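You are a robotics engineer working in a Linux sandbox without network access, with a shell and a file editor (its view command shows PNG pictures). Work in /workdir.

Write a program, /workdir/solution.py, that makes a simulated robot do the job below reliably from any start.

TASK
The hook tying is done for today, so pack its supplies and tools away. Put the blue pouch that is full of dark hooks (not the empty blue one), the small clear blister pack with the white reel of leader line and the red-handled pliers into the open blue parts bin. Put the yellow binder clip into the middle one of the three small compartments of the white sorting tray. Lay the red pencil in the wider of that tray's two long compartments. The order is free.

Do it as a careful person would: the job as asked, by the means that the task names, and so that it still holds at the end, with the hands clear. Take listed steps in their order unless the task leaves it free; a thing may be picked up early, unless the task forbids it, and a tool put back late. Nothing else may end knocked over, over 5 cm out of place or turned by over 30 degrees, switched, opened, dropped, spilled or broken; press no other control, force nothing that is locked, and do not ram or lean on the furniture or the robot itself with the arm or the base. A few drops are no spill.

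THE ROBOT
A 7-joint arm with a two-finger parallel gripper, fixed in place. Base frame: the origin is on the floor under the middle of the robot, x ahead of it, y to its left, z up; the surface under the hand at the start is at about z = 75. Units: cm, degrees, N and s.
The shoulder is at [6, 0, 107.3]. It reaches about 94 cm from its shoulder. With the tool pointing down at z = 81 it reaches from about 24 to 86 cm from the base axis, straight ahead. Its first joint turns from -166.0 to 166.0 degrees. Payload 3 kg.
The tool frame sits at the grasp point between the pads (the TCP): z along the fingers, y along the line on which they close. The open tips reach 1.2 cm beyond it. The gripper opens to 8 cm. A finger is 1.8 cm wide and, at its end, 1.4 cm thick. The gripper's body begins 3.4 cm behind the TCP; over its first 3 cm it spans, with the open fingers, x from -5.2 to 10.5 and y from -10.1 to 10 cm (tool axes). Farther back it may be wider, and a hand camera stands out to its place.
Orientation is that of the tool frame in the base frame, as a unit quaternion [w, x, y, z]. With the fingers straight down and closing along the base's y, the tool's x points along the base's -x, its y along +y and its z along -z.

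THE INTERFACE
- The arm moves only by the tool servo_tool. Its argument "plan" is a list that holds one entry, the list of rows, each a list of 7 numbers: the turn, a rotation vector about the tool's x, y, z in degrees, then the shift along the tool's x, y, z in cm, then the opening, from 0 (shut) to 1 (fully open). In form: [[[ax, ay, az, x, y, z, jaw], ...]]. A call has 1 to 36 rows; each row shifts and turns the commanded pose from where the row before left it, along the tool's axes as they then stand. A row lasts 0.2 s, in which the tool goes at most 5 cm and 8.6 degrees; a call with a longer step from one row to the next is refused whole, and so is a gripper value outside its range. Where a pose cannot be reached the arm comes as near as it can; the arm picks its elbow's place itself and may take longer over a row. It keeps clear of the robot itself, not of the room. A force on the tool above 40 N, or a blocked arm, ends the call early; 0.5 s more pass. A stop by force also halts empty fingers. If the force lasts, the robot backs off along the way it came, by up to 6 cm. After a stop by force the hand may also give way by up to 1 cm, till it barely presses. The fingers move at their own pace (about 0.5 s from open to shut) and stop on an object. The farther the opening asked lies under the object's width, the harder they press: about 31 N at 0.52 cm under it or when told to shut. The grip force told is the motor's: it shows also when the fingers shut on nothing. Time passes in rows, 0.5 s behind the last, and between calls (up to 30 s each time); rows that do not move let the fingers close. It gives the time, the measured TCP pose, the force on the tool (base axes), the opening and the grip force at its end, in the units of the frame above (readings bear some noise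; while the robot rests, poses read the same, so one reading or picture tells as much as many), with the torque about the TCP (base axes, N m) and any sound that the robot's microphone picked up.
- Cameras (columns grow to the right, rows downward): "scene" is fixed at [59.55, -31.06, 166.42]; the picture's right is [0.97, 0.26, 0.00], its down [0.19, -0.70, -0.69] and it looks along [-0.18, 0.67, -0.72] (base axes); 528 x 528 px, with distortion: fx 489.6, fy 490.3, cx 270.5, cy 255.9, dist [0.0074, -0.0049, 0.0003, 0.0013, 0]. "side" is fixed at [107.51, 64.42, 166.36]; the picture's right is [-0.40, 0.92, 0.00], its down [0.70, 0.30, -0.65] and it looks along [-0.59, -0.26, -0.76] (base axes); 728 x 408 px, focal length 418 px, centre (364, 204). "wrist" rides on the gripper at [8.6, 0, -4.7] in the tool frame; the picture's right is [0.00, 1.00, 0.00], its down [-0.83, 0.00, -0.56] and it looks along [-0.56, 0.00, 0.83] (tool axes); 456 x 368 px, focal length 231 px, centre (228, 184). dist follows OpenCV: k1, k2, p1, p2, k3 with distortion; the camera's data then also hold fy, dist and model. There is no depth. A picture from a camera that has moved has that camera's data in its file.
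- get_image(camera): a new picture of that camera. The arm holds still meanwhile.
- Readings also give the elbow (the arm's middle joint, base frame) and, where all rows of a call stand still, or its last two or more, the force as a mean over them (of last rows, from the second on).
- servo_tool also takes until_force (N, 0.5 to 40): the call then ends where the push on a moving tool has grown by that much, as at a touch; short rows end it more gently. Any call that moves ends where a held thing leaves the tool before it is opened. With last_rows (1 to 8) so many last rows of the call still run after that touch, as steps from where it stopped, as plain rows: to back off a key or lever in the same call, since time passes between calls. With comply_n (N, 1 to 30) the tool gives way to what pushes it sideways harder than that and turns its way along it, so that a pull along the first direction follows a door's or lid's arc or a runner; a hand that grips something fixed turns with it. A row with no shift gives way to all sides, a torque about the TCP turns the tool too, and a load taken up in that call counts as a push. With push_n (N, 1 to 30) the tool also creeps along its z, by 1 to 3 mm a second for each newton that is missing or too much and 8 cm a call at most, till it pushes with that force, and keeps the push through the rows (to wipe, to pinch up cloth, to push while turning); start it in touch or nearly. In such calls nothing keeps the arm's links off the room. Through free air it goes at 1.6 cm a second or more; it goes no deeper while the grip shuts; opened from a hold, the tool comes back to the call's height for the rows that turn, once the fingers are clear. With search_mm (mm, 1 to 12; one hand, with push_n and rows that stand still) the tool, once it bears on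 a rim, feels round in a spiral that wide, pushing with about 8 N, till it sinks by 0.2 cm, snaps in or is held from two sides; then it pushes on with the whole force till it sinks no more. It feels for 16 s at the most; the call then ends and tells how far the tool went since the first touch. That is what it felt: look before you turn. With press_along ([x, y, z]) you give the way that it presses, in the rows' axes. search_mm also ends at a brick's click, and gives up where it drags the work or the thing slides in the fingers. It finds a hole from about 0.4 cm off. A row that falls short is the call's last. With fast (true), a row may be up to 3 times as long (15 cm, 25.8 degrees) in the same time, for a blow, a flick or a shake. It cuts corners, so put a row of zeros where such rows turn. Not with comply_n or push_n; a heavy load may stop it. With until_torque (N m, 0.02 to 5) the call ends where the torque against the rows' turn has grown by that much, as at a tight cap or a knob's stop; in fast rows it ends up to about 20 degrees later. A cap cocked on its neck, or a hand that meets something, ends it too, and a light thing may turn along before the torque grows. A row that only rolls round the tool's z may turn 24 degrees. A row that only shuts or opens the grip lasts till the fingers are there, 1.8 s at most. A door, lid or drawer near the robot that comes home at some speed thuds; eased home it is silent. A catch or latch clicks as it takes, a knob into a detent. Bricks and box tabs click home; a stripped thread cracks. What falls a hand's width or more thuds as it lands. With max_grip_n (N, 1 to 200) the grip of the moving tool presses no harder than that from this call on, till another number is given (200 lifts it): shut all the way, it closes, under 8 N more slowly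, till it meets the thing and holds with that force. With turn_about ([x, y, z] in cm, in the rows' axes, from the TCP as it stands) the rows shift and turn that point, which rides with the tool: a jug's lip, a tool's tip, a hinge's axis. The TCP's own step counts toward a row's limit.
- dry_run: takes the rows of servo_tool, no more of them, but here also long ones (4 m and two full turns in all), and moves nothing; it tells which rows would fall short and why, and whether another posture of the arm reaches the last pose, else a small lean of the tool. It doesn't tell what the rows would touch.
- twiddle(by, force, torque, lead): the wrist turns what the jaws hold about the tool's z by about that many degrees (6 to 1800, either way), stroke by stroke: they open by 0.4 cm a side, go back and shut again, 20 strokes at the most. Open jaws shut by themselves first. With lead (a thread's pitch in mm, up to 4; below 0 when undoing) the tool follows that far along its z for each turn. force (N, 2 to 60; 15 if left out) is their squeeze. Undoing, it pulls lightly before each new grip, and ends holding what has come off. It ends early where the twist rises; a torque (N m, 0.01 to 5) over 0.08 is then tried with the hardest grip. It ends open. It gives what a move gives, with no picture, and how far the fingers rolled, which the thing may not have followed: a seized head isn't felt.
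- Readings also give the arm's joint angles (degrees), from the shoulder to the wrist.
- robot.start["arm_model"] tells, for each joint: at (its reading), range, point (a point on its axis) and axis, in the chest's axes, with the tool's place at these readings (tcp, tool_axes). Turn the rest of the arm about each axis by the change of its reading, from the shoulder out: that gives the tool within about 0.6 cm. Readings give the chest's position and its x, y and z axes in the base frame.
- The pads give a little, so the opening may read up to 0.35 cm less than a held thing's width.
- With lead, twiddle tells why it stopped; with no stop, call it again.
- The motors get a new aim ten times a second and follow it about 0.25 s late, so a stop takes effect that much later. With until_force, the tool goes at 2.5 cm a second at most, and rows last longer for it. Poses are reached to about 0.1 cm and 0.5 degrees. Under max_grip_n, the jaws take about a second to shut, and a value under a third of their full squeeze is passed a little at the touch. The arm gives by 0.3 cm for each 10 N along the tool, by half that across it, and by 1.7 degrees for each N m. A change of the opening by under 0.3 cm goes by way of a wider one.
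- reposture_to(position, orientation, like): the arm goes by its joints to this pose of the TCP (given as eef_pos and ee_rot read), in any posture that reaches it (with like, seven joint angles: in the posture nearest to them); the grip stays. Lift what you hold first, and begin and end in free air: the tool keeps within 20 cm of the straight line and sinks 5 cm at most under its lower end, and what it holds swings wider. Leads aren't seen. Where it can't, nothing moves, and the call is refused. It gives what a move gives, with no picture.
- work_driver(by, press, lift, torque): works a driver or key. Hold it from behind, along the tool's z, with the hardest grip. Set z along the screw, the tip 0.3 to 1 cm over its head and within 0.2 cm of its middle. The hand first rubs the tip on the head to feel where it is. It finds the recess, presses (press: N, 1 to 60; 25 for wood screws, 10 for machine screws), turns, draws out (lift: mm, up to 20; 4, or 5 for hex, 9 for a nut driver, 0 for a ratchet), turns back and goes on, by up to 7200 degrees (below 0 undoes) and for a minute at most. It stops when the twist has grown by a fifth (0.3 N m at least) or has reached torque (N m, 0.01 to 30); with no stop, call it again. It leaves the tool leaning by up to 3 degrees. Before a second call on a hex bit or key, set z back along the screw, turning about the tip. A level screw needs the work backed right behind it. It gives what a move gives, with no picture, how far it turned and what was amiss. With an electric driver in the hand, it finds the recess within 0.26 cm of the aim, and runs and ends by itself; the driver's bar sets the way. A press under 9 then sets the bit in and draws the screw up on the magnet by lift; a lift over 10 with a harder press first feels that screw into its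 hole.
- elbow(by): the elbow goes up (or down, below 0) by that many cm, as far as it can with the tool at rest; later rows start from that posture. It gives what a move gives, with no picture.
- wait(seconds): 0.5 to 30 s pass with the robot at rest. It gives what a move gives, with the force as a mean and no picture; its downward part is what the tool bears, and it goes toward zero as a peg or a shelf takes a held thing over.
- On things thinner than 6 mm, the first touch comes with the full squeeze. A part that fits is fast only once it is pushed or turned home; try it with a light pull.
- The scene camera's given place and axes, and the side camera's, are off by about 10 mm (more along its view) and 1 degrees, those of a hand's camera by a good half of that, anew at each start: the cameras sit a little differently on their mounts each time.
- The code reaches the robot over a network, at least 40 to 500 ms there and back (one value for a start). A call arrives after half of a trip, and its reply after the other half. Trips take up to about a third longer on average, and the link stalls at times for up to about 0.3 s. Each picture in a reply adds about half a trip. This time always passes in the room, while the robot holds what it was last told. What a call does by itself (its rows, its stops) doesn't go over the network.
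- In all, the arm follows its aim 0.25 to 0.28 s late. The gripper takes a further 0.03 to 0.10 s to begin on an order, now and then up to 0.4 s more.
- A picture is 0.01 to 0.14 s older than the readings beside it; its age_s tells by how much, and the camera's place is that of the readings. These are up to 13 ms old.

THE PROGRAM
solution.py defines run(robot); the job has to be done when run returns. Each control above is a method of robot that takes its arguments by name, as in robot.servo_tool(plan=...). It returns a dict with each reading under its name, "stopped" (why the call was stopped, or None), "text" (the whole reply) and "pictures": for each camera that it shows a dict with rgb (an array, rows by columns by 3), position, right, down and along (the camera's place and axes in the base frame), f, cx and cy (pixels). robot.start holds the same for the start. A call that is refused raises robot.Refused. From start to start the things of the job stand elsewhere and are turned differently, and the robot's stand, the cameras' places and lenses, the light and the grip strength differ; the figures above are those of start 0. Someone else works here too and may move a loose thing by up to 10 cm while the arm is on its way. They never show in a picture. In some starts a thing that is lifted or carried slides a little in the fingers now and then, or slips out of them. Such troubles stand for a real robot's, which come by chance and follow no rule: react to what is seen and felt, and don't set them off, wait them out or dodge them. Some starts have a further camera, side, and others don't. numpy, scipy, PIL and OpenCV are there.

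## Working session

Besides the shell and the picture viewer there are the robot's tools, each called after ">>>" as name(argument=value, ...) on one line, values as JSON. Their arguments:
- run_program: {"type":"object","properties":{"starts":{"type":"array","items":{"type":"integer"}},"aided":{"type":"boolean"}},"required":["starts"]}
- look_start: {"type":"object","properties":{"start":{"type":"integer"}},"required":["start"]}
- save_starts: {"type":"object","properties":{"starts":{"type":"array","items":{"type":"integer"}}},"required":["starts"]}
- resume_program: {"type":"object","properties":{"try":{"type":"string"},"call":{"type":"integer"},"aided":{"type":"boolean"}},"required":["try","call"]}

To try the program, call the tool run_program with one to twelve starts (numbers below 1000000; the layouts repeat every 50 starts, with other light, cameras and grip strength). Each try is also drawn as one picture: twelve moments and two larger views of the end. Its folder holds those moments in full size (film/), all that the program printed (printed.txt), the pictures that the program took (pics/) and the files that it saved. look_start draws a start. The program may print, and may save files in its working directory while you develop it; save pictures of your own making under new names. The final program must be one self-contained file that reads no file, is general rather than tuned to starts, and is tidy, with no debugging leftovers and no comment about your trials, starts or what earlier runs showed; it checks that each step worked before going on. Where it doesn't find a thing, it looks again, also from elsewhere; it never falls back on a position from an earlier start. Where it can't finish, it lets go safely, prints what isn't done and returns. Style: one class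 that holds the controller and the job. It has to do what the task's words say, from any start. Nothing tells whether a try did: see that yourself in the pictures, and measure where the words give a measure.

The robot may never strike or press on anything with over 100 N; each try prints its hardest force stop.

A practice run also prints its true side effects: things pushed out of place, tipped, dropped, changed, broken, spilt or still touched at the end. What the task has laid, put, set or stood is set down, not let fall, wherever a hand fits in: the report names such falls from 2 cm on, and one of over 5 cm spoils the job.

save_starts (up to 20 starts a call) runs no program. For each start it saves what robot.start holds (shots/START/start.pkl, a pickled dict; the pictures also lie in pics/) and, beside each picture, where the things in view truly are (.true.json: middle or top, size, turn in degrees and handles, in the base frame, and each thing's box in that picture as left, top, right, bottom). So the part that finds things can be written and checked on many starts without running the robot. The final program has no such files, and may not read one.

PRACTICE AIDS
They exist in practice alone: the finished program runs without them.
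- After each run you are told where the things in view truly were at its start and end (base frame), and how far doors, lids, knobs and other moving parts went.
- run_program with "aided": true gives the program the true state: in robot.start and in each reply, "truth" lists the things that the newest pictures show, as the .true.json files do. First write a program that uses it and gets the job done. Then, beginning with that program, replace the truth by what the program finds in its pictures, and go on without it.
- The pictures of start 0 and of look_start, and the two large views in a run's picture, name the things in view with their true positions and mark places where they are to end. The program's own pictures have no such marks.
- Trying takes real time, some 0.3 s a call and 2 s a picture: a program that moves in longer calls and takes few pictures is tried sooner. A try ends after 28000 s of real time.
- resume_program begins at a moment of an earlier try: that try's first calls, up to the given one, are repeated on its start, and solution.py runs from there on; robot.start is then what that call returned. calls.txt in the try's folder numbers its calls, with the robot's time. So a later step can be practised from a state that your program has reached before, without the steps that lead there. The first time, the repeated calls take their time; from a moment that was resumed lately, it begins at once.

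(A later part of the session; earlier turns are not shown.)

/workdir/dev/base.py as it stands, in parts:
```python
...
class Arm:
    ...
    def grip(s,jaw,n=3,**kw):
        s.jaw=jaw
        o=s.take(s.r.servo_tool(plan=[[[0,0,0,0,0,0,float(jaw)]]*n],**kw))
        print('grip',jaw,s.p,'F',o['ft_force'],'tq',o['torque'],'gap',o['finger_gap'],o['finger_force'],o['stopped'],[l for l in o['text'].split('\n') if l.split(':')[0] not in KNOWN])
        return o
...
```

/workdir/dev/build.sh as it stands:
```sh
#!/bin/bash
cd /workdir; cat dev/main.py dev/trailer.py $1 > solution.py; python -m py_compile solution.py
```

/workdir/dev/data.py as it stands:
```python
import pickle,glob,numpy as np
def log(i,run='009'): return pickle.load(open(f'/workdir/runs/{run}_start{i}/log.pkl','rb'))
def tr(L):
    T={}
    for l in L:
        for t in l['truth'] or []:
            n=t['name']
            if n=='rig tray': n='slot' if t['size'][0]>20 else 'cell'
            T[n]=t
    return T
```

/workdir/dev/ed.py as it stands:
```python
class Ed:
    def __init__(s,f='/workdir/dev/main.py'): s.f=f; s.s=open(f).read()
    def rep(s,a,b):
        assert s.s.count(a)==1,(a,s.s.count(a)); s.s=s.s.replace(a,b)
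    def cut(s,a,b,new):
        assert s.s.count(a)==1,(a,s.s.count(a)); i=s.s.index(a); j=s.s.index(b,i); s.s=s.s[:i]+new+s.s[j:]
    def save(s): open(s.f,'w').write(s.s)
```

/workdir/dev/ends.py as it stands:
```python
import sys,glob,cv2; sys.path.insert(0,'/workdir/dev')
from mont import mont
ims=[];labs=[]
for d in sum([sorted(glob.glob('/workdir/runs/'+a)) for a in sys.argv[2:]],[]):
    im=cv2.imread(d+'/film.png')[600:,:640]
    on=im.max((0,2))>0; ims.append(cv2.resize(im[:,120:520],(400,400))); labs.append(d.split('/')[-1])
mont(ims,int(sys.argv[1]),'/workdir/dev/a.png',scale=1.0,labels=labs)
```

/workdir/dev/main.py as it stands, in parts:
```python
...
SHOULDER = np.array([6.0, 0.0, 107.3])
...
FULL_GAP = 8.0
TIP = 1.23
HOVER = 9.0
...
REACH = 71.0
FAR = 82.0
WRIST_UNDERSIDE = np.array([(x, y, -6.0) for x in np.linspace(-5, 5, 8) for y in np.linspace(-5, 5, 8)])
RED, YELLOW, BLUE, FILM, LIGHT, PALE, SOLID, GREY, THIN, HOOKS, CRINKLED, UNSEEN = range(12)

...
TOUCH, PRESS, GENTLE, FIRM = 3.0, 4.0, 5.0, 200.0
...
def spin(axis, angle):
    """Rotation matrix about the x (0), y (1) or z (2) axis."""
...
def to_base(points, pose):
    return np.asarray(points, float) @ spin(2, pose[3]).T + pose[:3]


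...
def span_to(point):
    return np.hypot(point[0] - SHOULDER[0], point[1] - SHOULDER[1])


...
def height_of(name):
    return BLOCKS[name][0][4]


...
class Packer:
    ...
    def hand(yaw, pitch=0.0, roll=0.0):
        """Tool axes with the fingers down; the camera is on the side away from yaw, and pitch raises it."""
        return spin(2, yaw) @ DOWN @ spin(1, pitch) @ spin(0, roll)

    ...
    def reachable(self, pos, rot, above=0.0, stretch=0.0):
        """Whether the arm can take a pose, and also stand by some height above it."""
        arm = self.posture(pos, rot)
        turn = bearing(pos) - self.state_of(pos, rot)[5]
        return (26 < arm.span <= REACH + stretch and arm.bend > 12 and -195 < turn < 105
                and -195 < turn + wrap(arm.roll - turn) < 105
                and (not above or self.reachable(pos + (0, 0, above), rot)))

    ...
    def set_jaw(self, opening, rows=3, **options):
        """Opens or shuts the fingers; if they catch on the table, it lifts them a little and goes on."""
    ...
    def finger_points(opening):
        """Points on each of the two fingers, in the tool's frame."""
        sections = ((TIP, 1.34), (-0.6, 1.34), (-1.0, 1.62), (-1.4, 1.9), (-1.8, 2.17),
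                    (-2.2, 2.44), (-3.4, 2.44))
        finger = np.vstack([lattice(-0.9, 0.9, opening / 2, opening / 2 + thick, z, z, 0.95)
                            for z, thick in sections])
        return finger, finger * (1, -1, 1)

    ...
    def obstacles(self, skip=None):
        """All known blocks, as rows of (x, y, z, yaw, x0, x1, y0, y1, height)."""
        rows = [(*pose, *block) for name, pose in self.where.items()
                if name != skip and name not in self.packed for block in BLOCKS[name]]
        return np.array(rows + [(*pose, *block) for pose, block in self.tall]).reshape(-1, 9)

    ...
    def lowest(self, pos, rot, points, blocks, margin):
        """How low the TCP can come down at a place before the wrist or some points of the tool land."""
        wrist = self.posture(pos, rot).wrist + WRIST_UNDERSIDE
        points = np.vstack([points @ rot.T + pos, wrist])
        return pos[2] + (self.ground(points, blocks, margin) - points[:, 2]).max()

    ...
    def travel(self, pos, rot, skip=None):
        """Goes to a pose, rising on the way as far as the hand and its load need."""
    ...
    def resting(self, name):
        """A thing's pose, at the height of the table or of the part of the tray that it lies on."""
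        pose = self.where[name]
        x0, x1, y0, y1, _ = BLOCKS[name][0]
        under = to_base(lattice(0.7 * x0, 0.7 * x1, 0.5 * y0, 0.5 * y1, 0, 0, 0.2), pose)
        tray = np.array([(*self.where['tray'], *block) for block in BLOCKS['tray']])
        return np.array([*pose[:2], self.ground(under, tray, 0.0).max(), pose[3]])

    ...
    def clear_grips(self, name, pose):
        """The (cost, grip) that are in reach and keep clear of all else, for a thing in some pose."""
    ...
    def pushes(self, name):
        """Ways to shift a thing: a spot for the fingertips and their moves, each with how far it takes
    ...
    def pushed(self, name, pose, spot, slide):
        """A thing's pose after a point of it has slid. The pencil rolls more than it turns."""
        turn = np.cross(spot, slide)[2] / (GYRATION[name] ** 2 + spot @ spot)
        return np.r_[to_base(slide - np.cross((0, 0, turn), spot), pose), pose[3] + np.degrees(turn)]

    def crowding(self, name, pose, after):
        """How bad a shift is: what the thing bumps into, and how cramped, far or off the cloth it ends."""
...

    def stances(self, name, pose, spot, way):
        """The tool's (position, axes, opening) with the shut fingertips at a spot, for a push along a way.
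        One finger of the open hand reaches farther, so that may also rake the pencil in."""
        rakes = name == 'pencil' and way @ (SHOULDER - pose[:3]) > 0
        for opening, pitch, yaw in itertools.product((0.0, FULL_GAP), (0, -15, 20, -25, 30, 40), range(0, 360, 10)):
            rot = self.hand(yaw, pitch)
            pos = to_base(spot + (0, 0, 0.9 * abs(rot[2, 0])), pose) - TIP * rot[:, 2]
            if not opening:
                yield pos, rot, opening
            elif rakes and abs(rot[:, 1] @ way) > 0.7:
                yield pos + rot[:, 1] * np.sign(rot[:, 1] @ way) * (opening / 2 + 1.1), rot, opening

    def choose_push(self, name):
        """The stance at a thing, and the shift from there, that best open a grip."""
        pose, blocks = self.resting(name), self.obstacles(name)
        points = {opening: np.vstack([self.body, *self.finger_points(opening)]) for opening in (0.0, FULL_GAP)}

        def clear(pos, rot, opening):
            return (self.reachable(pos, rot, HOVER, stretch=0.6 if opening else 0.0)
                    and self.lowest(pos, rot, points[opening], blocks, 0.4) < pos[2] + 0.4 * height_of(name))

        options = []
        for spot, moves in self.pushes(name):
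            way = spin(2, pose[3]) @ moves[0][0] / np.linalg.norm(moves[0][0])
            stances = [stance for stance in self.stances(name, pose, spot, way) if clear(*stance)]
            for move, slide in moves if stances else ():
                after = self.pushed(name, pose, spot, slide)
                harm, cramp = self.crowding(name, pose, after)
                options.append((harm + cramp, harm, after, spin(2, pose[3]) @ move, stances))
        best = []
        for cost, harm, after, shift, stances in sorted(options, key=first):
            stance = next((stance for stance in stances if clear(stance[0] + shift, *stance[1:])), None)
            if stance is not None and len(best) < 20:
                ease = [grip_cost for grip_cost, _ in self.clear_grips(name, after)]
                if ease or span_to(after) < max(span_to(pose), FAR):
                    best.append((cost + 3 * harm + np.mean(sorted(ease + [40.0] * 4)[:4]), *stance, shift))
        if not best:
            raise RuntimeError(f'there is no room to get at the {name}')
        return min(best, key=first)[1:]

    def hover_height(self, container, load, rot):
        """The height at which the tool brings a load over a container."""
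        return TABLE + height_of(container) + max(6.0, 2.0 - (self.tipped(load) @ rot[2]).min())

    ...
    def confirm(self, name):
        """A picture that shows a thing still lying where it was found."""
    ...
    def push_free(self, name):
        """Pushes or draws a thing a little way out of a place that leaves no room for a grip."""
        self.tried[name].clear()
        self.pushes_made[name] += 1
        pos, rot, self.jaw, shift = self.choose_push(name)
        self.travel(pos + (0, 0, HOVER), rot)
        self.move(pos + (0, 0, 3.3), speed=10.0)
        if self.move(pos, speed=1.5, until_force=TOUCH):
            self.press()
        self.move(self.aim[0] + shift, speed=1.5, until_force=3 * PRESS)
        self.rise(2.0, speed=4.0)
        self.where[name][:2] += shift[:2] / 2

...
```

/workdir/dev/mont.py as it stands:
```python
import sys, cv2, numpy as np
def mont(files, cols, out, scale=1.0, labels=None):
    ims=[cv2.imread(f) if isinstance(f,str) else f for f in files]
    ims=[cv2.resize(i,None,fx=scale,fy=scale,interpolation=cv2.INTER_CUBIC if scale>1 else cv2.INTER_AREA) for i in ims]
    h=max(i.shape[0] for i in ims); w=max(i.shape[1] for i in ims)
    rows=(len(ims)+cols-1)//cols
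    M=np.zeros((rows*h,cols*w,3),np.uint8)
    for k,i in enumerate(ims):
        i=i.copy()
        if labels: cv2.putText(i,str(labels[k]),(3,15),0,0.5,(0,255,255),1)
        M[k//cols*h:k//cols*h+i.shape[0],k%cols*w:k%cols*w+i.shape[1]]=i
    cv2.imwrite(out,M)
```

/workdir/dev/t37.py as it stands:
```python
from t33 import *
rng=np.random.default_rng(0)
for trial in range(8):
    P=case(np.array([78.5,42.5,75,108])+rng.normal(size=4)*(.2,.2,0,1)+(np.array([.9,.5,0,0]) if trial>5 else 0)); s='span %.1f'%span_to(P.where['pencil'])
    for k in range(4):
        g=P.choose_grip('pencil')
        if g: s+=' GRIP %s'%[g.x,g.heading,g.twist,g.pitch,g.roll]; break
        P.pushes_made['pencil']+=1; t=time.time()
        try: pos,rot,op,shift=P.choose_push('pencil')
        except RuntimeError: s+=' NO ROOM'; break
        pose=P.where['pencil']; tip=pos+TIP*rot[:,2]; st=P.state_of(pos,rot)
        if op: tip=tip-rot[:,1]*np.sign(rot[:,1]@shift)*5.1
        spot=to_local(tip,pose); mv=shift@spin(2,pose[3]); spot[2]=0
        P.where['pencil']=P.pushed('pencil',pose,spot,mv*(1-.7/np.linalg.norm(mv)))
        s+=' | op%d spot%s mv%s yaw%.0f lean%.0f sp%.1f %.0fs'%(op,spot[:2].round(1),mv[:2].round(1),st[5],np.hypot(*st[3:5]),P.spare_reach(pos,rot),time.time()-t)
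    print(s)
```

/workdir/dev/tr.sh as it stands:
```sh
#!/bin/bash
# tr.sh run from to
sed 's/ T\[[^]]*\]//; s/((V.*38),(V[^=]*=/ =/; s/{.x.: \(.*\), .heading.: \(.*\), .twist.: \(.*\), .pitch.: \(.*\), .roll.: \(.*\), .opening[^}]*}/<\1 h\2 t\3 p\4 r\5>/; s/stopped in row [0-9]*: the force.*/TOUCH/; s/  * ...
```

```bash
cd /workdir/dev && cat > e38.py <<'EOF'
from ed import Ed
e=Ed()
e.cut("    def stances(self","    def hover_height(",'''    def stances(self, name, pose, spot, way):
        """The tool's (position, axes, opening) with the shut fingertips at a spot, for a push along a way.
        One finger of the open hand reaches farther, so that may also rake the pencil in."""
        rakes = name == 'pencil' and way @ (SHOULDER - pose[:3]) > 0
        for opening, pitch in itertools.product((0.0, FULL_GAP), (0, -15, 20, -25, 30, 40)):
            for rot in (self.hand(yaw, pitch) for yaw in range(0, 360, 10)):
                pos = to_base(spot + (0, 0, 0.9 * abs(rot[2, 0])), pose) - TIP * rot[:, 2]
                if not opening:
                    yield pos, rot, opening
                elif rakes and abs(rot[:, 1] @ way) > 0.75:
                    yield pos + rot[:, 1] * np.sign(rot[:, 1] @ way) * (opening / 2 + 0.9), rot, opening

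    @staticmethod
    def shares(shift, opening):
        """Splits a fingertip's shift into the length raked by narrowing the jaws and the hand's move."""
        length = np.linalg.norm(shift)
        raked = min(length, RAKE) if opening else 0.0
        return raked, shift * (1 - raked / length)

    def choose_push(self, name):
        """The stance at a thing, and the shift from there, that best open a grip."""
        pose, blocks = self.resting(name), self.obstacles(name)
        points = {gap: np.vstack([self.body, *self.finger_points(gap)]) for gap in (0.0, FULL_GAP)}

        def clear(pos, rot, opening, shift=None):
            if shift is not None:
                pos = pos + self.shares(shift, opening)[1]
            return (self.reachable(pos, rot, HOVER, stretch=0.6 if opening else 0.0)
                    and self.lowest(pos, rot, points[opening], blocks, 0.4) < pos[2] + 0.4 * height_of(name))

        options = []
        for spot, moves in self.pushes(name):
            way = spin(2, pose[3]) @ moves[0][0] / np.linalg.norm(moves[0][0])
            stances = [stance for stance in self.stances(name, pose, spot, way) if clear(*stance)]
            for move, slide in moves if stances else ():
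                after = self.pushed(name, pose, spot, slide)
                harm, cramp = self.crowding(name, pose, after)
                options.append((harm + cramp, harm, after, spin(2, pose[3]) @ move, stances))
        best = []
        for cost, harm, after, shift, stances in sorted(options, key=first):
            stance = next((stance for stance in stances if clear(*stance, shift)), None)
            if stance is not None and len(best) < 20:
                ease = [grip_cost for grip_cost, _ in self.clear_grips(name, after)]
                if ease or span_to(after) < max(span_to(pose), FAR):
                    best.append((cost + 3 * harm + np.mean(sorted(ease + [40.0] * 4)[:4]), *stance, shift))
        if not best:
            raise RuntimeError(f'there is no room to get at the {name}')
        return min(best, key=first)[1:]

''')
e.rep("FAR = 82.0\n","FAR = 82.0\nRAKE = 3.0\n")
e.rep('''        self.move(self.aim[0] + shift, speed=1.5, until_force=3 * PRESS)
''','''        raked, move = self.shares(shift, self.jaw)
        for _ in range(round(raked / 0.5)):
            self.set_jaw(self.jaw - 1.0, 1)
        self.move(self.aim[0] + move, speed=1.5, until_force=3 * PRESS)
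''')
e.save()
EOF
python e38.py && export OMP_NUM_THREADS=1 OPENBLAS_NUM_THREADS=1 && cat off.py && time python t37.py
```

```text
import sys; sys.path.insert(0,'/workdir/dev')
import numpy as np, pickle
from data import *
np.set_printoptions(precision=2,suppress=True,linewidth=170)
exec(open('/workdir/dev/main.py').read())
_P=Packer
def Packer():
    return _P(SimpleNamespace(Refused=KeyError,start=dict(ee_rot=[0,0,1,0],eef_pos=[30,30,110],finger_gap=8,**{'joint angles':[0]*7})))
NAMES={'pliers':'pliers','pack':'leader line pack','pouch':'hook pouch','clip':'binder clip','pencil':'pencil','bin':'blue bin','tray':'sorting tray'}
def tpose(T,n):
    if n=='tray' and 'sorting tray' not in T:
        t=T['slot']; return np.r_[to_base([0,-2.05,0],np.r_[t['top'][:2],75,t['yaw']]),t['yaw']]
    t=T.get(NAMES[n]) or T.get({'bin':'parts bin','clip':'clip jaw'}[n]); c=t.get('centre',t.get('top')); yaw=t.get('yaw')
    if yaw is None:
        k=np.array(t['corners']); d=k[1]-k[0]; yaw=np.degrees(np.arctan2(d[1],d[0]))
    off={'pliers':(0,.85,0),'clip':(-1,0,0),'pouch':(0,1.2,0)}.get(n,(0,0,0))
    return np.r_[to_base(off,np.r_[c[:2],75,yaw]),yaw]
def mkview(P,l):
    P.pos,P.rot,P.gap=l['p'],l['R'],l['gap']; P.load=l.get('load',np.empty((0,3))); return P.view_of(l['pic'],l['cam']=='wrist')
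def err(n,pose,tp):
    per=180 if n in('pencil','pack') else 360
    return np.r_[to_local(pose[:3],tp),(pose[3]-tp[3]+per/2)%per-per/2]
_P0=Packer
def Packer():
    P=_P0(); P.close_view=SimpleNamespace(maps=np.zeros((8,8,UNSEEN+1),np.float32),on_wrist=False,eye=np.array([50,0,300.]),axes=np.diag([1,-1,-1.]),focal=np.ones(2),centre=np.ones(2)*4,dist=None); return P
span 84.0 | op8 spot[ 1.9 -2.3] mv[0. 3.] yaw70 lean15 sp-0.5 7s | op0 spot[ 5.  -2.1] mv[0. 3.] yaw200 lean20 sp0.1 16s GRIP [6, 0, 0, 0, 6]
span 84.0 | op8 spot[ 1.9 -2.3] mv[0. 3.] yaw70 lean15 sp-0.5 7s | op0 spot[ 5.  -2.1] mv[0. 3.] yaw200 lean20 sp0.3 16s GRIP [6, 0, 0, 0, 6]
span 83.8 | op8 spot[ 4.9 -2.3] mv[0. 3.] yaw80 lean25 sp0.7 5s | op0 spot[ 5.  -2.1] mv[0. 3.] yaw200 lean20 sp0.3 16s GRIP [6, 0, 0, 0, 6]
span 83.6 | op8 spot[ 4.9 -2.3] mv[0. 3.] yaw80 lean25 sp0.8 8s | op0 spot[ 5.  -2.1] mv[0. 3.] yaw190 lean20 sp0.1 16s GRIP [6, 0, 0, 0, 6]
span 83.9 | op8 spot[ 4.9 -2.3] mv[0. 3.] yaw80 lean25 sp0.7 7s | op0 spot[ 5.  -2.1] mv[0. 3.] yaw200 lean20 sp0.3 13s GRIP [6, 0, 0, 0, 6]
span 84.2 | op8 spot[ 4.9 -2.3] mv[0. 3.] yaw80 lean25 sp0.4 5s | op8 spot[ 4.9 -2.3] mv[0. 3.] yaw70 lean15 sp0.8 18s GRIP [6, 0, 0, 0, 6]
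span 85.2 | op8 spot[ 1.9 -2.3] mv[0. 3.] yaw70 lean25 sp0.2 5s | op8 spot[ 4.9 -2.3] mv[0. 5.] yaw70 lean15 sp-0.3 21s GRIP [6, 0, 0, 10, 6]
span 85.0 | op8 spot[ 4.9 -2.3] mv[0. 5.] yaw80 lean25 sp-0.4 7s | op0 spot[ 5.  -2.1] mv[0.  1.5] yaw180 lean20 sp0.1 17s GRIP [6, 0, 0, -10, 6]
real	3m38.671s
user	3m38.294s
sys	0m0.221s
```

```bash
cd /workdir/dev && cat > e39.py <<'EOF'
from ed import Ed
e=Ed()
e.rep('''        self.travel(pos + (0, 0, HOVER), rot)
        self.move(pos + (0, 0, 3.3), speed=10.0)
''','''        self.travel(pos + (0, 0, HOVER), rot)
        self.confirm(name)
        self.move(pos + (0, 0, 3.3), speed=10.0)
''')
e.save()
EOF
python e39.py && awk 'length>112{print FILENAME": "FNR": "length}' main.py; cat trailer.py; ./build.sh; ls ../runs | tail -15
```

```text
# ---- development logging
import pickle as _pk, time as _tm, traceback as _tb
np.set_printoptions(precision=2, suppress=True, linewidth=200)
_F = None; _LOG = []; _D = [0]
def _fmt(v):
    if isinstance(v, SimpleNamespace): return 'V%d' % v.id if hasattr(v, 'id') else str({k: x for k, x in vars(v).items()})
    if isinstance(v, np.ndarray): return 'R' if v.shape == (3, 3) else str(v)
    if isinstance(v, (list, tuple)): return '(' + ','.join(_fmt(x) for x in v) + ')'
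    if isinstance(v, (float, np.floating)): return '%.2f' % v
    return str(v)
def _w(s): _F.write('  ' * _D[0] + s + '\n'); _F.flush()
def _wrap(name, pre=False):
    f = getattr(Packer, name)
    def g(self, *a, **k):
        if pre: _w('> %s%s' % (name, _fmt(a)))
        _D[0] += pre
        try: r = f(self, *a, **k)
        except Exception as e:
            _D[0] -= pre; _w('! %s %r' % (name, e)); raise
        _D[0] -= pre
        if not pre or r is not None: _w('%s%s = %s' % (name, '' if pre else _fmt(a), _fmt(r)))
        return r
    setattr(Packer, name, g)
class _Robot:
    def __init__(s, r): s.r = r; s.start = r.start; s.Refused = r.Refused; s.n = 0
    def __getattr__(s, k):
        def call(**a):
            o = getattr(s.r, k)(**a); s.n += 1
            if k == 'get_image': s.last = o
            elif 'eef_pos' in o:
                snd = [l for l in o['text'].split('\n') if 'sound' in l or 'heard' in l or 'reach' in l]
                _w(('' if k == 'servo_tool' else k + ' ') + '#%d t%.0f p%s g%.2f F%s T%s q%s %s %s' % (s.n, o['time_s'], o['eef_pos'], o['finger_gap'], o['ft_force'], o['torque'], [int(a) for a in o['joint angles']], (o['stopped'] or '')[:60], snd or ''))
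            return o
        return call
def run(robot):
    global _F
    _F = open('trace.txt', 'w'); rb = _Robot(robot); snap = Packer.snap
    def snap2(self, camera='wrist'):
        v = snap(self, camera); v.id = len(_LOG); pic = dict(rb.last['pictures'][camera])
        _LOG.append(dict(pic=pic, cam=camera, p=self.pos.copy(), R=self.rot.copy(), gap=self.gap, load=self.load.copy(), mount=self.mount.copy(), truth=rb.last.get('truth'), tag='#%d' % rb.n, where=dict(self.where)))
        return v
    Packer.snap = snap2
    for n in TRACE_PRE: _wrap(n, True)
    for n in TRACE: _wrap(n)
    t0 = _tm.process_time(); P = Packer(rb)
    try: MAIN(P)
    except Exception: _w(_tb.format_exc()); print(_tb.format_exc()[-600:])
    _w('mount %s cpu %.0f' % (P.mount, _tm.process_time() - t0))
    _pk.dump(_LOG, open('log.pkl', 'wb'))
TRACE_PRE = ['push_free', 'find', 'pick', 'deliver', 'recover', 'lies_in_place', 'survey', 'sweep', 'choose_grip']
TRACE = ['rim_in_view', 'fit_bin', 'choose_push', 'match', 'find_tall_things', 'choose_place', 'shows_inside']
def MAIN(P): P.do_job()
040_start110
040_start112
040_start115
040_start118
040_start120
041_start35
041_start36
041_start37
041_start38
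041_start39
041_start40
041_start41
041_start42
041_start43
041_start44
```

>>> run_program(starts=[37,87,137,117,130,131], aided=true)

```text
start 37: the program ran to its end; ended at 424 s after 167 calls; force stops 0; side effects: none; picture: runs/042_start37/film.png
truly, at the start (base frame, cm): hook pouch middle [57.5, 60.3, 76.0]; blue bin top [69.4, 26.5, 75.4], turned 64.0 degrees; leader line pack middle [33.1, 33.7, 76.0], turned -47.0 degrees; binder clip middle [32.0, 56.2, 75.4], turned -163.0 degrees; rig tray top [5.6, 74.0, 75.4], turned -138.0 degrees; pliers middle [42.7, 43.1, 75.8], turned 149.0 degrees; pencil middle [78.5, 42.5, 75.4], turned 108.0 degrees; rig tray top [9.6, 69.6, 75.4], turned -138.0 degrees
truly, at the end (base frame, cm): hook pouch middle [72.4, 25.1, 80.2]; blue bin top [69.4, 26.5, 75.4], turned 64.0 degrees; leader line pack middle [71.9, 25.7, 77.8], turned 154.0 degrees; binder clip middle [5.6, 74.5, 75.8], turned 131.0 degrees; rig tray top [5.7, 74.1, 75.4], turned -138.0 degrees; pliers middle [70.2, 26.9, 76.2], turned 154.0 degrees; pencil middle [10.1, 70.3, 75.8], turned -137.0 degrees; rig tray top [9.7, 69.7, 75.4], turned -138.0 degrees; sorting tray middle [8.3, 71.3, 76.7], turned -138.0 degrees; clip jaw middle [6.3, 73.7, 76.3], turned to -0.0 degrees (shut 0.0, open 24.0)
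truly, parts that move: clip jaw turns from 0 (shut) to 24 (open) degrees: -0 at the start, -0 to -0 on the way, -0 at the end
Everything is put away.

start 87: the program ran to its end; ended at 433 s after 168 calls; force stops 0; side effects: none; picture: runs/042_start87/film.png
truly, at the start (base frame, cm): hook pouch middle [57.5, 60.3, 76.0]; leader line pack middle [33.1, 33.7, 76.0], turned -47.0 degrees; binder clip middle [32.1, 56.2, 75.4], turned -163.0 degrees; rig tray top [5.7, 74.0, 75.4], turned -138.0 degrees; pliers middle [42.7, 43.1, 75.8], turned 149.0 degrees; pencil middle [78.5, 42.4, 75.4], turned 108.0 degrees; rig tray top [9.6, 69.6, 75.4], turned -138.0 degrees
truly, at the end (base frame, cm): hook pouch middle [70.7, 25.3, 80.3]; leader line pack middle [71.6, 25.3, 77.8], turned 154.0 degrees; binder clip middle [5.8, 74.5, 75.8], turned 131.0 degrees; rig tray top [5.8, 74.2, 75.4], turned -138.0 degrees; pliers middle [70.3, 26.8, 76.2], turned 154.0 degrees; pencil middle [10.3, 70.5, 75.8], turned -138.0 degrees; rig tray top [9.8, 69.8, 75.4], turned -138.0 degrees; sorting tray middle [8.4, 71.3, 76.7], turned -138.0 degrees; clip jaw middle [6.5, 73.7, 76.3], turned to -0.0 degrees (shut 0.0, open 24.0)
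truly, parts that move: clip jaw turns from 0 (shut) to 24 (open) degrees: -0 at the start, -0 to -0 on the way, -0 at the end
Everything is put away.

start 137: the program ran to its end; ended at 380 s after 164 calls; force stops 0; side effects: none; picture: runs/042_start137/film.png
truly, at the start (base frame, cm): hook pouch middle [57.5, 60.3, 76.0]; blue bin top [69.4, 26.5, 75.4], turned 64.0 degrees; leader line pack middle [33.1, 33.7, 76.0], turned -47.0 degrees; binder clip middle [32.1, 56.2, 75.4], turned -163.0 degrees; rig tray top [5.7, 74.0, 75.4], turned -138.0 degrees; pliers middle [42.7, 43.1, 75.8], turned 149.0 degrees; pencil middle [78.5, 42.4, 75.4], turned 108.0 degrees; rig tray top [9.6, 69.6, 75.4], turned -138.0 degrees; clip jaw middle [33.0, 56.5, 75.9], turned to -0.0 degrees (shut 0.0, open 24.0)
truly, at the end (base frame, cm): hook pouch middle [71.8, 24.7, 80.3]; blue bin top [69.4, 26.5, 75.4], turned 64.0 degrees; leader line pack middle [71.5, 25.4, 77.8], turned 155.0 degrees; binder clip middle [5.1, 74.1, 75.8], turned 135.0 degrees; rig tray top [5.7, 74.0, 75.4], turned -138.0 degrees; pliers middle [70.1, 26.8, 76.2], turned 154.0 degrees; pencil middle [10.0, 70.1, 75.8], turned -138.0 degrees; rig tray top [9.6, 69.6, 75.4], turned -138.0 degrees; sorting tray middle [8.2, 71.1, 76.7], turned -138.0 degrees; clip jaw middle [5.9, 73.3, 76.3], turned to -0.0 degrees (shut 0.0, open 24.0)
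truly, parts that move: clip jaw turns from 0 (shut) to 24 (open) degrees: -0 at the start, -0 to -0 on the way, -0 at the end
Everything is put away.

start 117: the program ran to its end; ended at 328 s after 150 calls; force stops 0; side effects: none; picture: runs/042_start117/film.png
truly, at the start (base frame, cm): hook pouch middle [54.0, 63.8, 76.0]; blue bin top [54.7, 35.1, 75.4], turned 153.0 degrees; leader line pack middle [25.6, 61.4, 76.0], turned 12.0 degrees; binder clip middle [11.6, 54.9, 75.4], turned -126.0 degrees; rig tray top [2.8, 75.9, 75.4], turned -153.0 degrees; pliers middle [39.0, 42.8, 75.8], turned -123.0 degrees; pencil middle [71.6, 48.6, 75.4], turned 159.0 degrees; rig tray top [5.5, 70.7, 75.4], turned -153.0 degrees
truly, at the end (base frame, cm): hook pouch middle [57.0, 38.9, 79.1]; binder clip middle [2.8, 76.2, 75.8], turned 114.0 degrees; rig tray top [2.8, 76.0, 75.4], turned -153.0 degrees; pliers middle [54.2, 35.9, 76.2], turned -117.0 degrees; pencil middle [6.3, 71.2, 75.8], turned -153.0 degrees; rig tray top [5.5, 70.7, 75.4], turned -153.0 degrees; sorting tray middle [4.6, 72.6, 76.7], turned -153.0 degrees; clip jaw middle [3.3, 75.2, 76.3], turned to -0.0 degrees (shut 0.0, open 24.0)
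truly, parts that move: clip jaw turns from 0 (shut) to 24 (open) degrees: -0 at the start, -0 to -0 on the way, -0 at the end
Everything is put away.

start 130: the program ran to its end; ended at 316 s after 130 calls; force stops 0; side effects: none; picture: runs/042_start130/film.png
truly, at the start (base frame, cm): hook pouch middle [78.3, 6.9, 76.0]; blue bin top [61.0, -32.6, 75.4], turned 42.0 degrees; leader line pack middle [59.8, 3.7, 76.0], turned -30.0 degrees; binder clip middle [41.8, 13.1, 75.4], turned -116.0 degrees; rig tray top [55.2, 44.1, 75.4], turned 98.0 degrees; pliers middle [43.1, -5.2, 75.8], turned 59.0 degrees; pencil middle [76.5, -35.5, 75.4], turned 91.0 degrees; rig tray top [49.3, 43.3, 75.4], turned 98.0 degrees; clip jaw middle [42.2, 14.0, 75.9], turned to -0.0 degrees (shut 0.0, open 24.0); sorting tray middle [51.4, 43.6, 76.7], turned 98.0 degrees
truly, at the end (base frame, cm): hook pouch middle [62.9, -32.6, 80.1]; blue bin top [61.0, -32.6, 75.4], turned 42.0 degrees; leader line pack middle [61.5, -35.3, 77.8], turned -48.0 degrees; binder clip middle [55.3, 43.7, 75.8], turned -78.0 degrees; rig tray top [55.2, 44.1, 75.4], turned 98.0 degrees; pliers middle [60.3, -33.0, 76.2], turned -48.0 degrees; pencil middle [49.3, 43.3, 75.8], turned 98.0 degrees; rig tray top [49.3, 43.3, 75.4], turned 98.0 degrees; sorting tray middle [51.4, 43.6, 76.7], turned 98.0 degrees; clip jaw middle [55.1, 44.7, 76.3], turned to -0.0 degrees (shut 0.0, open 24.0)
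truly, parts that move: clip jaw turns from 0 (shut) to 24 (open) degrees: -0 at the start, -0 to -0 on the way, -0 at the end
Everything is put away.

start 131: the program ran to its end; ended at 388 s after 151 calls; force stops 0; side effects: none; picture: runs/042_start131/film.png
truly, at the start (base frame, cm): hook pouch middle [54.0, 63.8, 76.0]; blue bin top [67.6, 27.7, 75.4], turned 57.0 degrees; leader line pack middle [43.0, 49.9, 76.0], turned 99.0 degrees; binder clip middle [27.7, 51.0, 75.4], turned -141.0 degrees; rig tray top [7.5, 70.7, 75.4], turned -156.0 degrees; pliers middle [51.5, 39.1, 75.8], turned -154.0 degrees; pencil middle [73.0, 45.6, 75.4], turned -11.0 degrees; rig tray top [9.9, 65.2, 75.4], turned -156.0 degrees; sorting tray middle [9.0, 67.2, 76.7], turned -156.0 degrees; clip jaw middle [28.4, 51.7, 75.9], turned to -0.0 degrees (shut 0.0, open 24.0)
truly, at the end (base frame, cm): hook pouch middle [70.7, 25.5, 80.0]; blue bin top [67.6, 27.7, 75.4], turned 57.0 degrees; leader line pack middle [68.9, 25.3, 77.9], turned -33.0 degrees; binder clip middle [7.3, 71.2, 75.8], turned 114.0 degrees; rig tray top [7.5, 70.7, 75.4], turned -156.0 degrees; pliers middle [67.4, 26.9, 76.2], turned -33.0 degrees; pencil middle [9.6, 65.4, 75.8], turned 24.0 degrees; rig tray top [9.9, 65.2, 75.4], turned -156.0 degrees; sorting tray middle [9.0, 67.2, 76.7], turned -156.0 degrees; clip jaw middle [7.7, 70.3, 76.3], turned to -0.0 degrees (shut 0.0, open 24.0)
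truly, parts that move: clip jaw turns from 0 (shut) to 24 (open) degrees: -0 at the start, -0 to -0 on the way, -0 at the end
Everything is put away.
```

```bash
cd /workdir && for r in 042_start37 042_start87 042_start137 042_start131 042_start117; do echo "== $r"; n=$(grep -n '> find(pencil' runs/$r/trace.txt | head -1 | cut -d: -f1); W=150 dev/tr.sh $r $n | grep -v '^ *#' | grep -v choose_place | head -30; done; n=$(grep -n '> push_free(pencil' runs/042_start37/trace.txt | head -1 | cut -d: -f1); W=130 dev/tr.sh 042_start37 $n $((n+22))
```

```text
== 042_start37
> find(pencil)
 match(pencil,V39,[ 79.05 44.43 75. 108. ],14) = (0.57,[ 79.14 40.54 75. 108.32])
find = True
> choose_grip(pencil)
> push_free(pencil)
 choose_push(pencil) = ([74.78 47.13 76.64],R,8.00,[-2.85 -0.94 0. ])
> recover(pencil)
> find(tray)
 match(tray,V41,[ 8.29 71.29 75. 222. ],14) = (1.00,[ 8.33 71.32 75. 222.01])
find = True
> find(pencil)
 match(pencil,V42,[ 77.71 40.06 75. 108.32],14) = (1.04,[ 76.86 43.44 75. 119.67])
find = True
> choose_grip(pencil)
> push_free(pencil)
 choose_push(pencil) = ([71.33 49.36 76.56],R,8.00,[-2.61 -1.48 0. ])
> recover(pencil)
> find(tray)
 match(tray,V44,[ 8.33 71.32 75. 222.01],14) = (1.00,[ 8.33 71.29 75. 221.98])
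find = True
> find(pencil)
 match(pencil,V45,[ 75.56 42.7 75. 119.67],14) = (1.18,[ 75.7 43.53 75. 128.06])
find = True
> choose_grip(pencil)
choose_grip = <6 h0 t30 p20 r0>
> pick(pencil,<6 h0 t30 p20 r0>)
> deliver(pencil,<6 h0 t30 p20 r0>)
 elbow #160 t406 p[5.41, 65.88, 95.04] g0.65 F[0.0, -0.4, -0.3] q[68, 25, 26, 106, -27, 46, -112] ['out of reach, approached as far as the arm can: ro
 rim_in_view(tray) = 1.00
> lies_in_place(pencil)
== 042_start87
> find(pencil)
 match(pencil,V39,[ 78.62 42.27 75. 108. ],14) = (0.69,[ 78.36 42.81 75. 107.88])
find = True
> choose_grip(pencil)
> push_free(pencil)
 choose_push(pencil) = ([73.91 48.55 76.64],R,8.00,[-2.86 -0.92 0. ])
> recover(pencil)
> find(tray)
 match(tray,V41,[ 8.43 71.26 74.96 221.93],14) = (1.00,[ 8.42 71.32 75. 221.88])
find = True
> find(pencil)
 match(pencil,V42,[ 76.93 42.35 75. 107.88],14) = (0.89,[ 77.3 43.3 75. 122.79])
find = True
> choose_grip(pencil)
> push_free(pencil)
 choose_push(pencil) = ([71.46 48.32 76.56],R,8.00,[-2.52 -1.62 0. ])
> recover(pencil)
> find(tray)
 match(tray,V44,[ 8.42 71.32 75. 221.88],14) = (1.00,[ 8.4 71.3 75. 221.86])
find = True
> find(pencil)
 match(pencil,V45,[ 76.04 42.49 75. 122.79],14) = (0.70,[ 76.62 43.72 75. 139.2 ])
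find = True
> choose_grip(pencil)
choose_grip = <6 h0 t15 p20 r0>
> pick(pencil,<6 h0 t15 p20 r0>)
> deliver(pencil,<6 h0 t15 p20 r0>)
 elbow #161 t414 p[5.27, 66.11, 94.94] g0.63 F[0.6, 0.7, 0.1] q[70, 25, 24, 105, -26, 45, -112] ['out of reach, approached as far as the arm can: row 
 rim_in_view(tray) = 1.00
> lies_in_place(pencil)
== 042_start137
> find(pencil)
 match(pencil,V39,[ 78.23 43.01 75. 108. ],14) = (0.84,[ 78.24 42.92 75. 108. ])
find = True
> choose_grip(pencil)
> push_free(pencil)
 choose_push(pencil) = ([73.78 48.67 76.64],R,8.00,[-2.85 -0.93 0. ])
> recover(pencil)
> find(tray)
 match(tray,V41,[ 8.16 71.06 75. 222.19],14) = (1.00,[ 8.14 71.04 75. 222.17])
find = True
> find(pencil)
 match(pencil,V42,[ 76.82 42.46 75. 108. ],14) = (1.18,[ 77.25 43.39 75. 124.67])
find = True
> choose_grip(pencil)
> push_free(pencil)
 choose_push(pencil) = ([71.24 48.38 76.56],R,8.00,[-2.47 -1.71 0. ])
> recover(pencil)
> find(tray)
 match(tray,V44,[ 8.14 71.04 75. 222.17],14) = (1.00,[ 8.12 71.06 75. 222.17])
find = True
> find(pencil)
 match(pencil,V45,[ 76.02 42.54 75. 124.67],14) = (1.17,[ 76.54 43.04 75. 137.28])
find = True
> choose_grip(pencil)
choose_grip = <6 h0 t15 p20 r0>
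> pick(pencil,<6 h0 t15 p20 r0>)
> deliver(pencil,<6 h0 t15 p20 r0>)
 elbow #157 t363 p[4.97, 65.63, 95.02] g0.66 F[0.4, -0.1, -0.3] q[67, 25, 26, 106, -27, 46, -111] ['out of reach, approached as far as the arm can: ro
 rim_in_view(tray) = 1.00
> lies_in_place(pencil)
== 042_start131
> find(pencil)
 match(pencil,V43,[ 73.25 45.53 75. 168. ],14) = (1.15,[ 73.52 45.52 75. 169.09])
find = True
> choose_grip(pencil)
choose_grip = <6 h0 t45 p0 r0>
> pick(pencil,<6 h0 t45 p0 r0>)
> deliver(pencil,<6 h0 t45 p0 r0>)
 elbow #144 t368 p[4.69, 63.21, 94.78] g0.73 F[0.2, 0.2, -0.6] q[71, 25, 19, 102, 3, 57, -116] ['out of reach, approached as far as the arm can: row 1
 rim_in_view(tray) = 1.00
> lies_in_place(pencil)
 match(tray,V47,[ 9.02 67.15 74.92 203.9 ],12) = (1.00,[ 9.07 67.2 74.81 203.82])
 match(pencil,V47,[ 9.07 67.2 74.81 203.82],11,75.40) = (0.82,[10.04 65.62 75.4 23.78])
 shows_inside(pencil,V47) = True
lies_in_place = True
mount [ 0.74 -0.3 1.06 0.09 0.06 -0.28] cpu 62
== 042_start117
> find(pencil)
 match(pencil,V42,[ 70.93 48.77 75. 160. ],14) = (0.89,[ 71.18 48.58 75. 158.87])
find = True
> choose_grip(pencil)
choose_grip = <-4 h0 t15 p20 r0>
> pick(pencil,<-4 h0 t15 p20 r0>)
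> deliver(pencil,<-4 h0 t15 p20 r0>)
 rim_in_view(tray) = 1.00
> lies_in_place(pencil)
 match(tray,V46,[ 4.55 72.54 75. 207.23],12) = (0.93,[ 4.57 72.52 74.97 207.22])
 match(pencil,V46,[ 4.57 72.52 74.97 207.22],11,75.40) = (0.83,[ 5.82 70.97 75.4 27.72])
 shows_inside(pencil,V46) = True
lies_in_place = True
mount [-0.24 -0.29 0.08 0.26 -0.45 0.22] cpu 56
> push_free(pencil)
 choose_push(pencil) = ([74.78 47.13 76.64],R,8.00,[-2.85 -0.94 0. ])
 #115 t288 p[74.83, 47.31, 85.7] g8.02 F[-0.1, -1.5, -0.4] q[30, 60, 3, 61, 19, 39, -51] 
 #117 t290 p[74.95, 47.25, 80.18] g8.02 F[-0.6, 0.6, 0.5] q[30, 67, 4, 57, 18, 36, -52] 
 #118 t294 p[74.81, 47.08, 76.65] g8.02 F[-0.1, 0.6, 0.0] q[29, 71, 5, 55, 18, 35, -52] 
 #119 t295 p[74.82, 47.08, 76.66] g6.98 F[-0.3, 0.8, 0.8] q[29, 71, 5, 55, 18, 35, -52] 
 #120 t296 p[74.82, 47.08, 76.65] g6.02 F[0.5, -0.1, 1.0] q[29, 71, 5, 55, 18, 35, -52] 
 #121 t298 p[74.82, 47.08, 76.66] g5.01 F[-0.1, -0.7, -0.2] q[29, 71, 5, 55, 18, 35, -52] 
 #122 t299 p[74.82, 47.08, 76.65] g4.00 F[1.4, 0.1, -0.4] q[29, 71, 5, 55, 18, 35, -52] 
 #123 t300 p[74.82, 47.08, 76.65] g2.99 F[-0.4, -0.3, -0.1] q[29, 71, 5, 55, 18, 35, -52] 
 #124 t301 p[74.8, 47.08, 76.73] g2.02 F[0.0, 0.3, 1.0] q[29, 71, 5, 55, 18, 35, -52] 
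 #125 t303 p[74.8, 47.07, 76.73] g2.02 F[0.0, 0.7, 1.5] q[29, 71, 5, 55, 18, 35, -52] 
 #126 t304 p[74.96, 47.22, 78.64] g2.00 F[-0.4, -0.1, -1.4] q[29, 69, 5, 56, 18, 36, -52] 
> recover(pencil)
 #127 t306 p[74.87, 47.12, 84.77] g2.00 F[-0.1, 0.1, 0.3] q[29, 61, 4, 61, 17, 38, -51] 
> find(tray)
 #128 t311 p[12.71, 72.64, 95.17] g8.01 F[-0.3, -0.2, 0.6] q[73, 57, 6, 48, 22, 93, 55] 
 match(tray,V41,[ 8.29 71.29 75. 222. ],14) = (1.00,[ 8.33 71.32 75. 222.01])
find = True
> find(pencil)
 #130 t317 p[74.52, 43.21, 92.36] g8.01 F[0.0, -0.3, -0.2] q[42, 57, -7, 55, -30, 63, -87] 
 match(pencil,V42,[ 77.71 40.06 75. 108.32],14) = (1.04,[ 76.86 43.44 75. 119.67])
find = True
```

```bash
cd /workdir && python dev/ends.py 4 "041*" "042_start37" "042_start87"
```

```text
(no output)
```

View /workdir/dev/a.png

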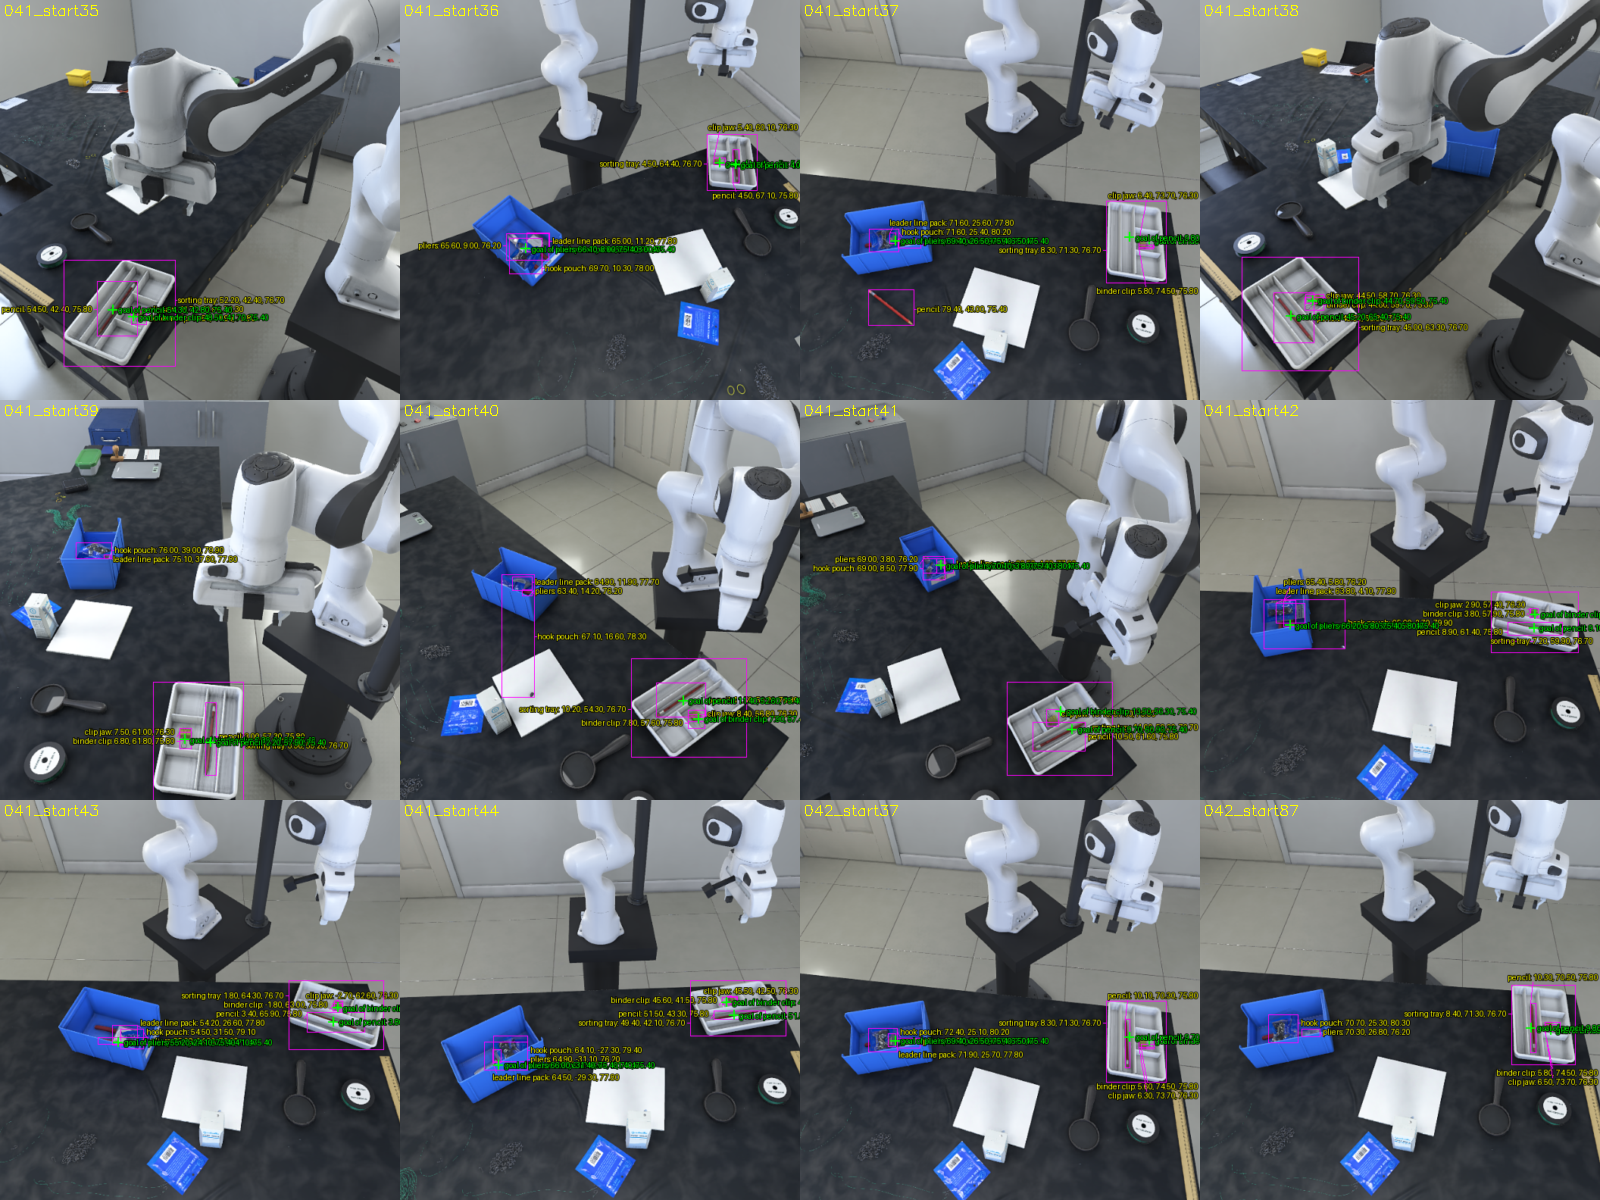

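```bash
cd /workdir && cat dev/crumb.py; ls runs/041_start40 runs/041_start40/film | head -40; cat runs/041_start40/printed.txt runs/041_start42/printed.txt; python dev/crumb.py "03[5-9]*" "04*" 2>&1 | tail -30
```

```text
import glob,cv2,numpy as np,pickle,sys,re
# size of the magenta boxes is not needed: use the last logged views that show the foam board
sys.path.insert(0,'/workdir/dev')
from mont import mont
ims=[];labs=[]
for d in sum([sorted(glob.glob('/workdir/runs/'+a)) for a in sys.argv[1:]],[]):
    if not glob.glob(d+'/film/*'): continue
    im=cv2.imread(sorted(glob.glob(d+'/film/*'))[-1])
    w=((im.min(2)>175)).astype(np.uint8); w=cv2.morphologyEx(w,cv2.MORPH_OPEN,np.ones((9,9),np.uint8))
    first=cv2.imread(sorted(glob.glob(d+'/film/*'))[0]).astype(int)
    blue=((first[...,0]-first[...,2])>70)&(im.min(2)>150)
    blue=cv2.morphologyEx(blue.astype(np.uint8),cv2.MORPH_OPEN,np.ones((3,3),np.uint8))
    if not blue.any(): continue
    ys,xs=np.nonzero(blue); y,x=int(np.median(ys)),int(np.median(xs))
    p=cv2.copyMakeBorder(im,50,50,50,50,cv2.BORDER_CONSTANT)[y:y+100,x:x+100]
    ims.append(cv2.resize(p,None,fx=1.5,fy=1.5)); labs.append(d.split('/')[-1].replace('start',''))
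mont(ims,10,'/workdir/dev/a.png',scale=1.0,labels=labs)
runs/041_start40:
calls.txt
film
film.png
pics
printed.txt
solution.py

runs/041_start40/film:
00_0s.png
01_13s.png
02_30s.png
03_57s.png
04_84s.png
05_107s.png
06_124s.png
07_149s.png
08_177s.png
09_210s.png
10_237s.png
11_278s.png
Everything is put away.
Trouble: stopped in row 8: the held thing left the tool; the commanded pose is now the measured one
Everything is put away.
```

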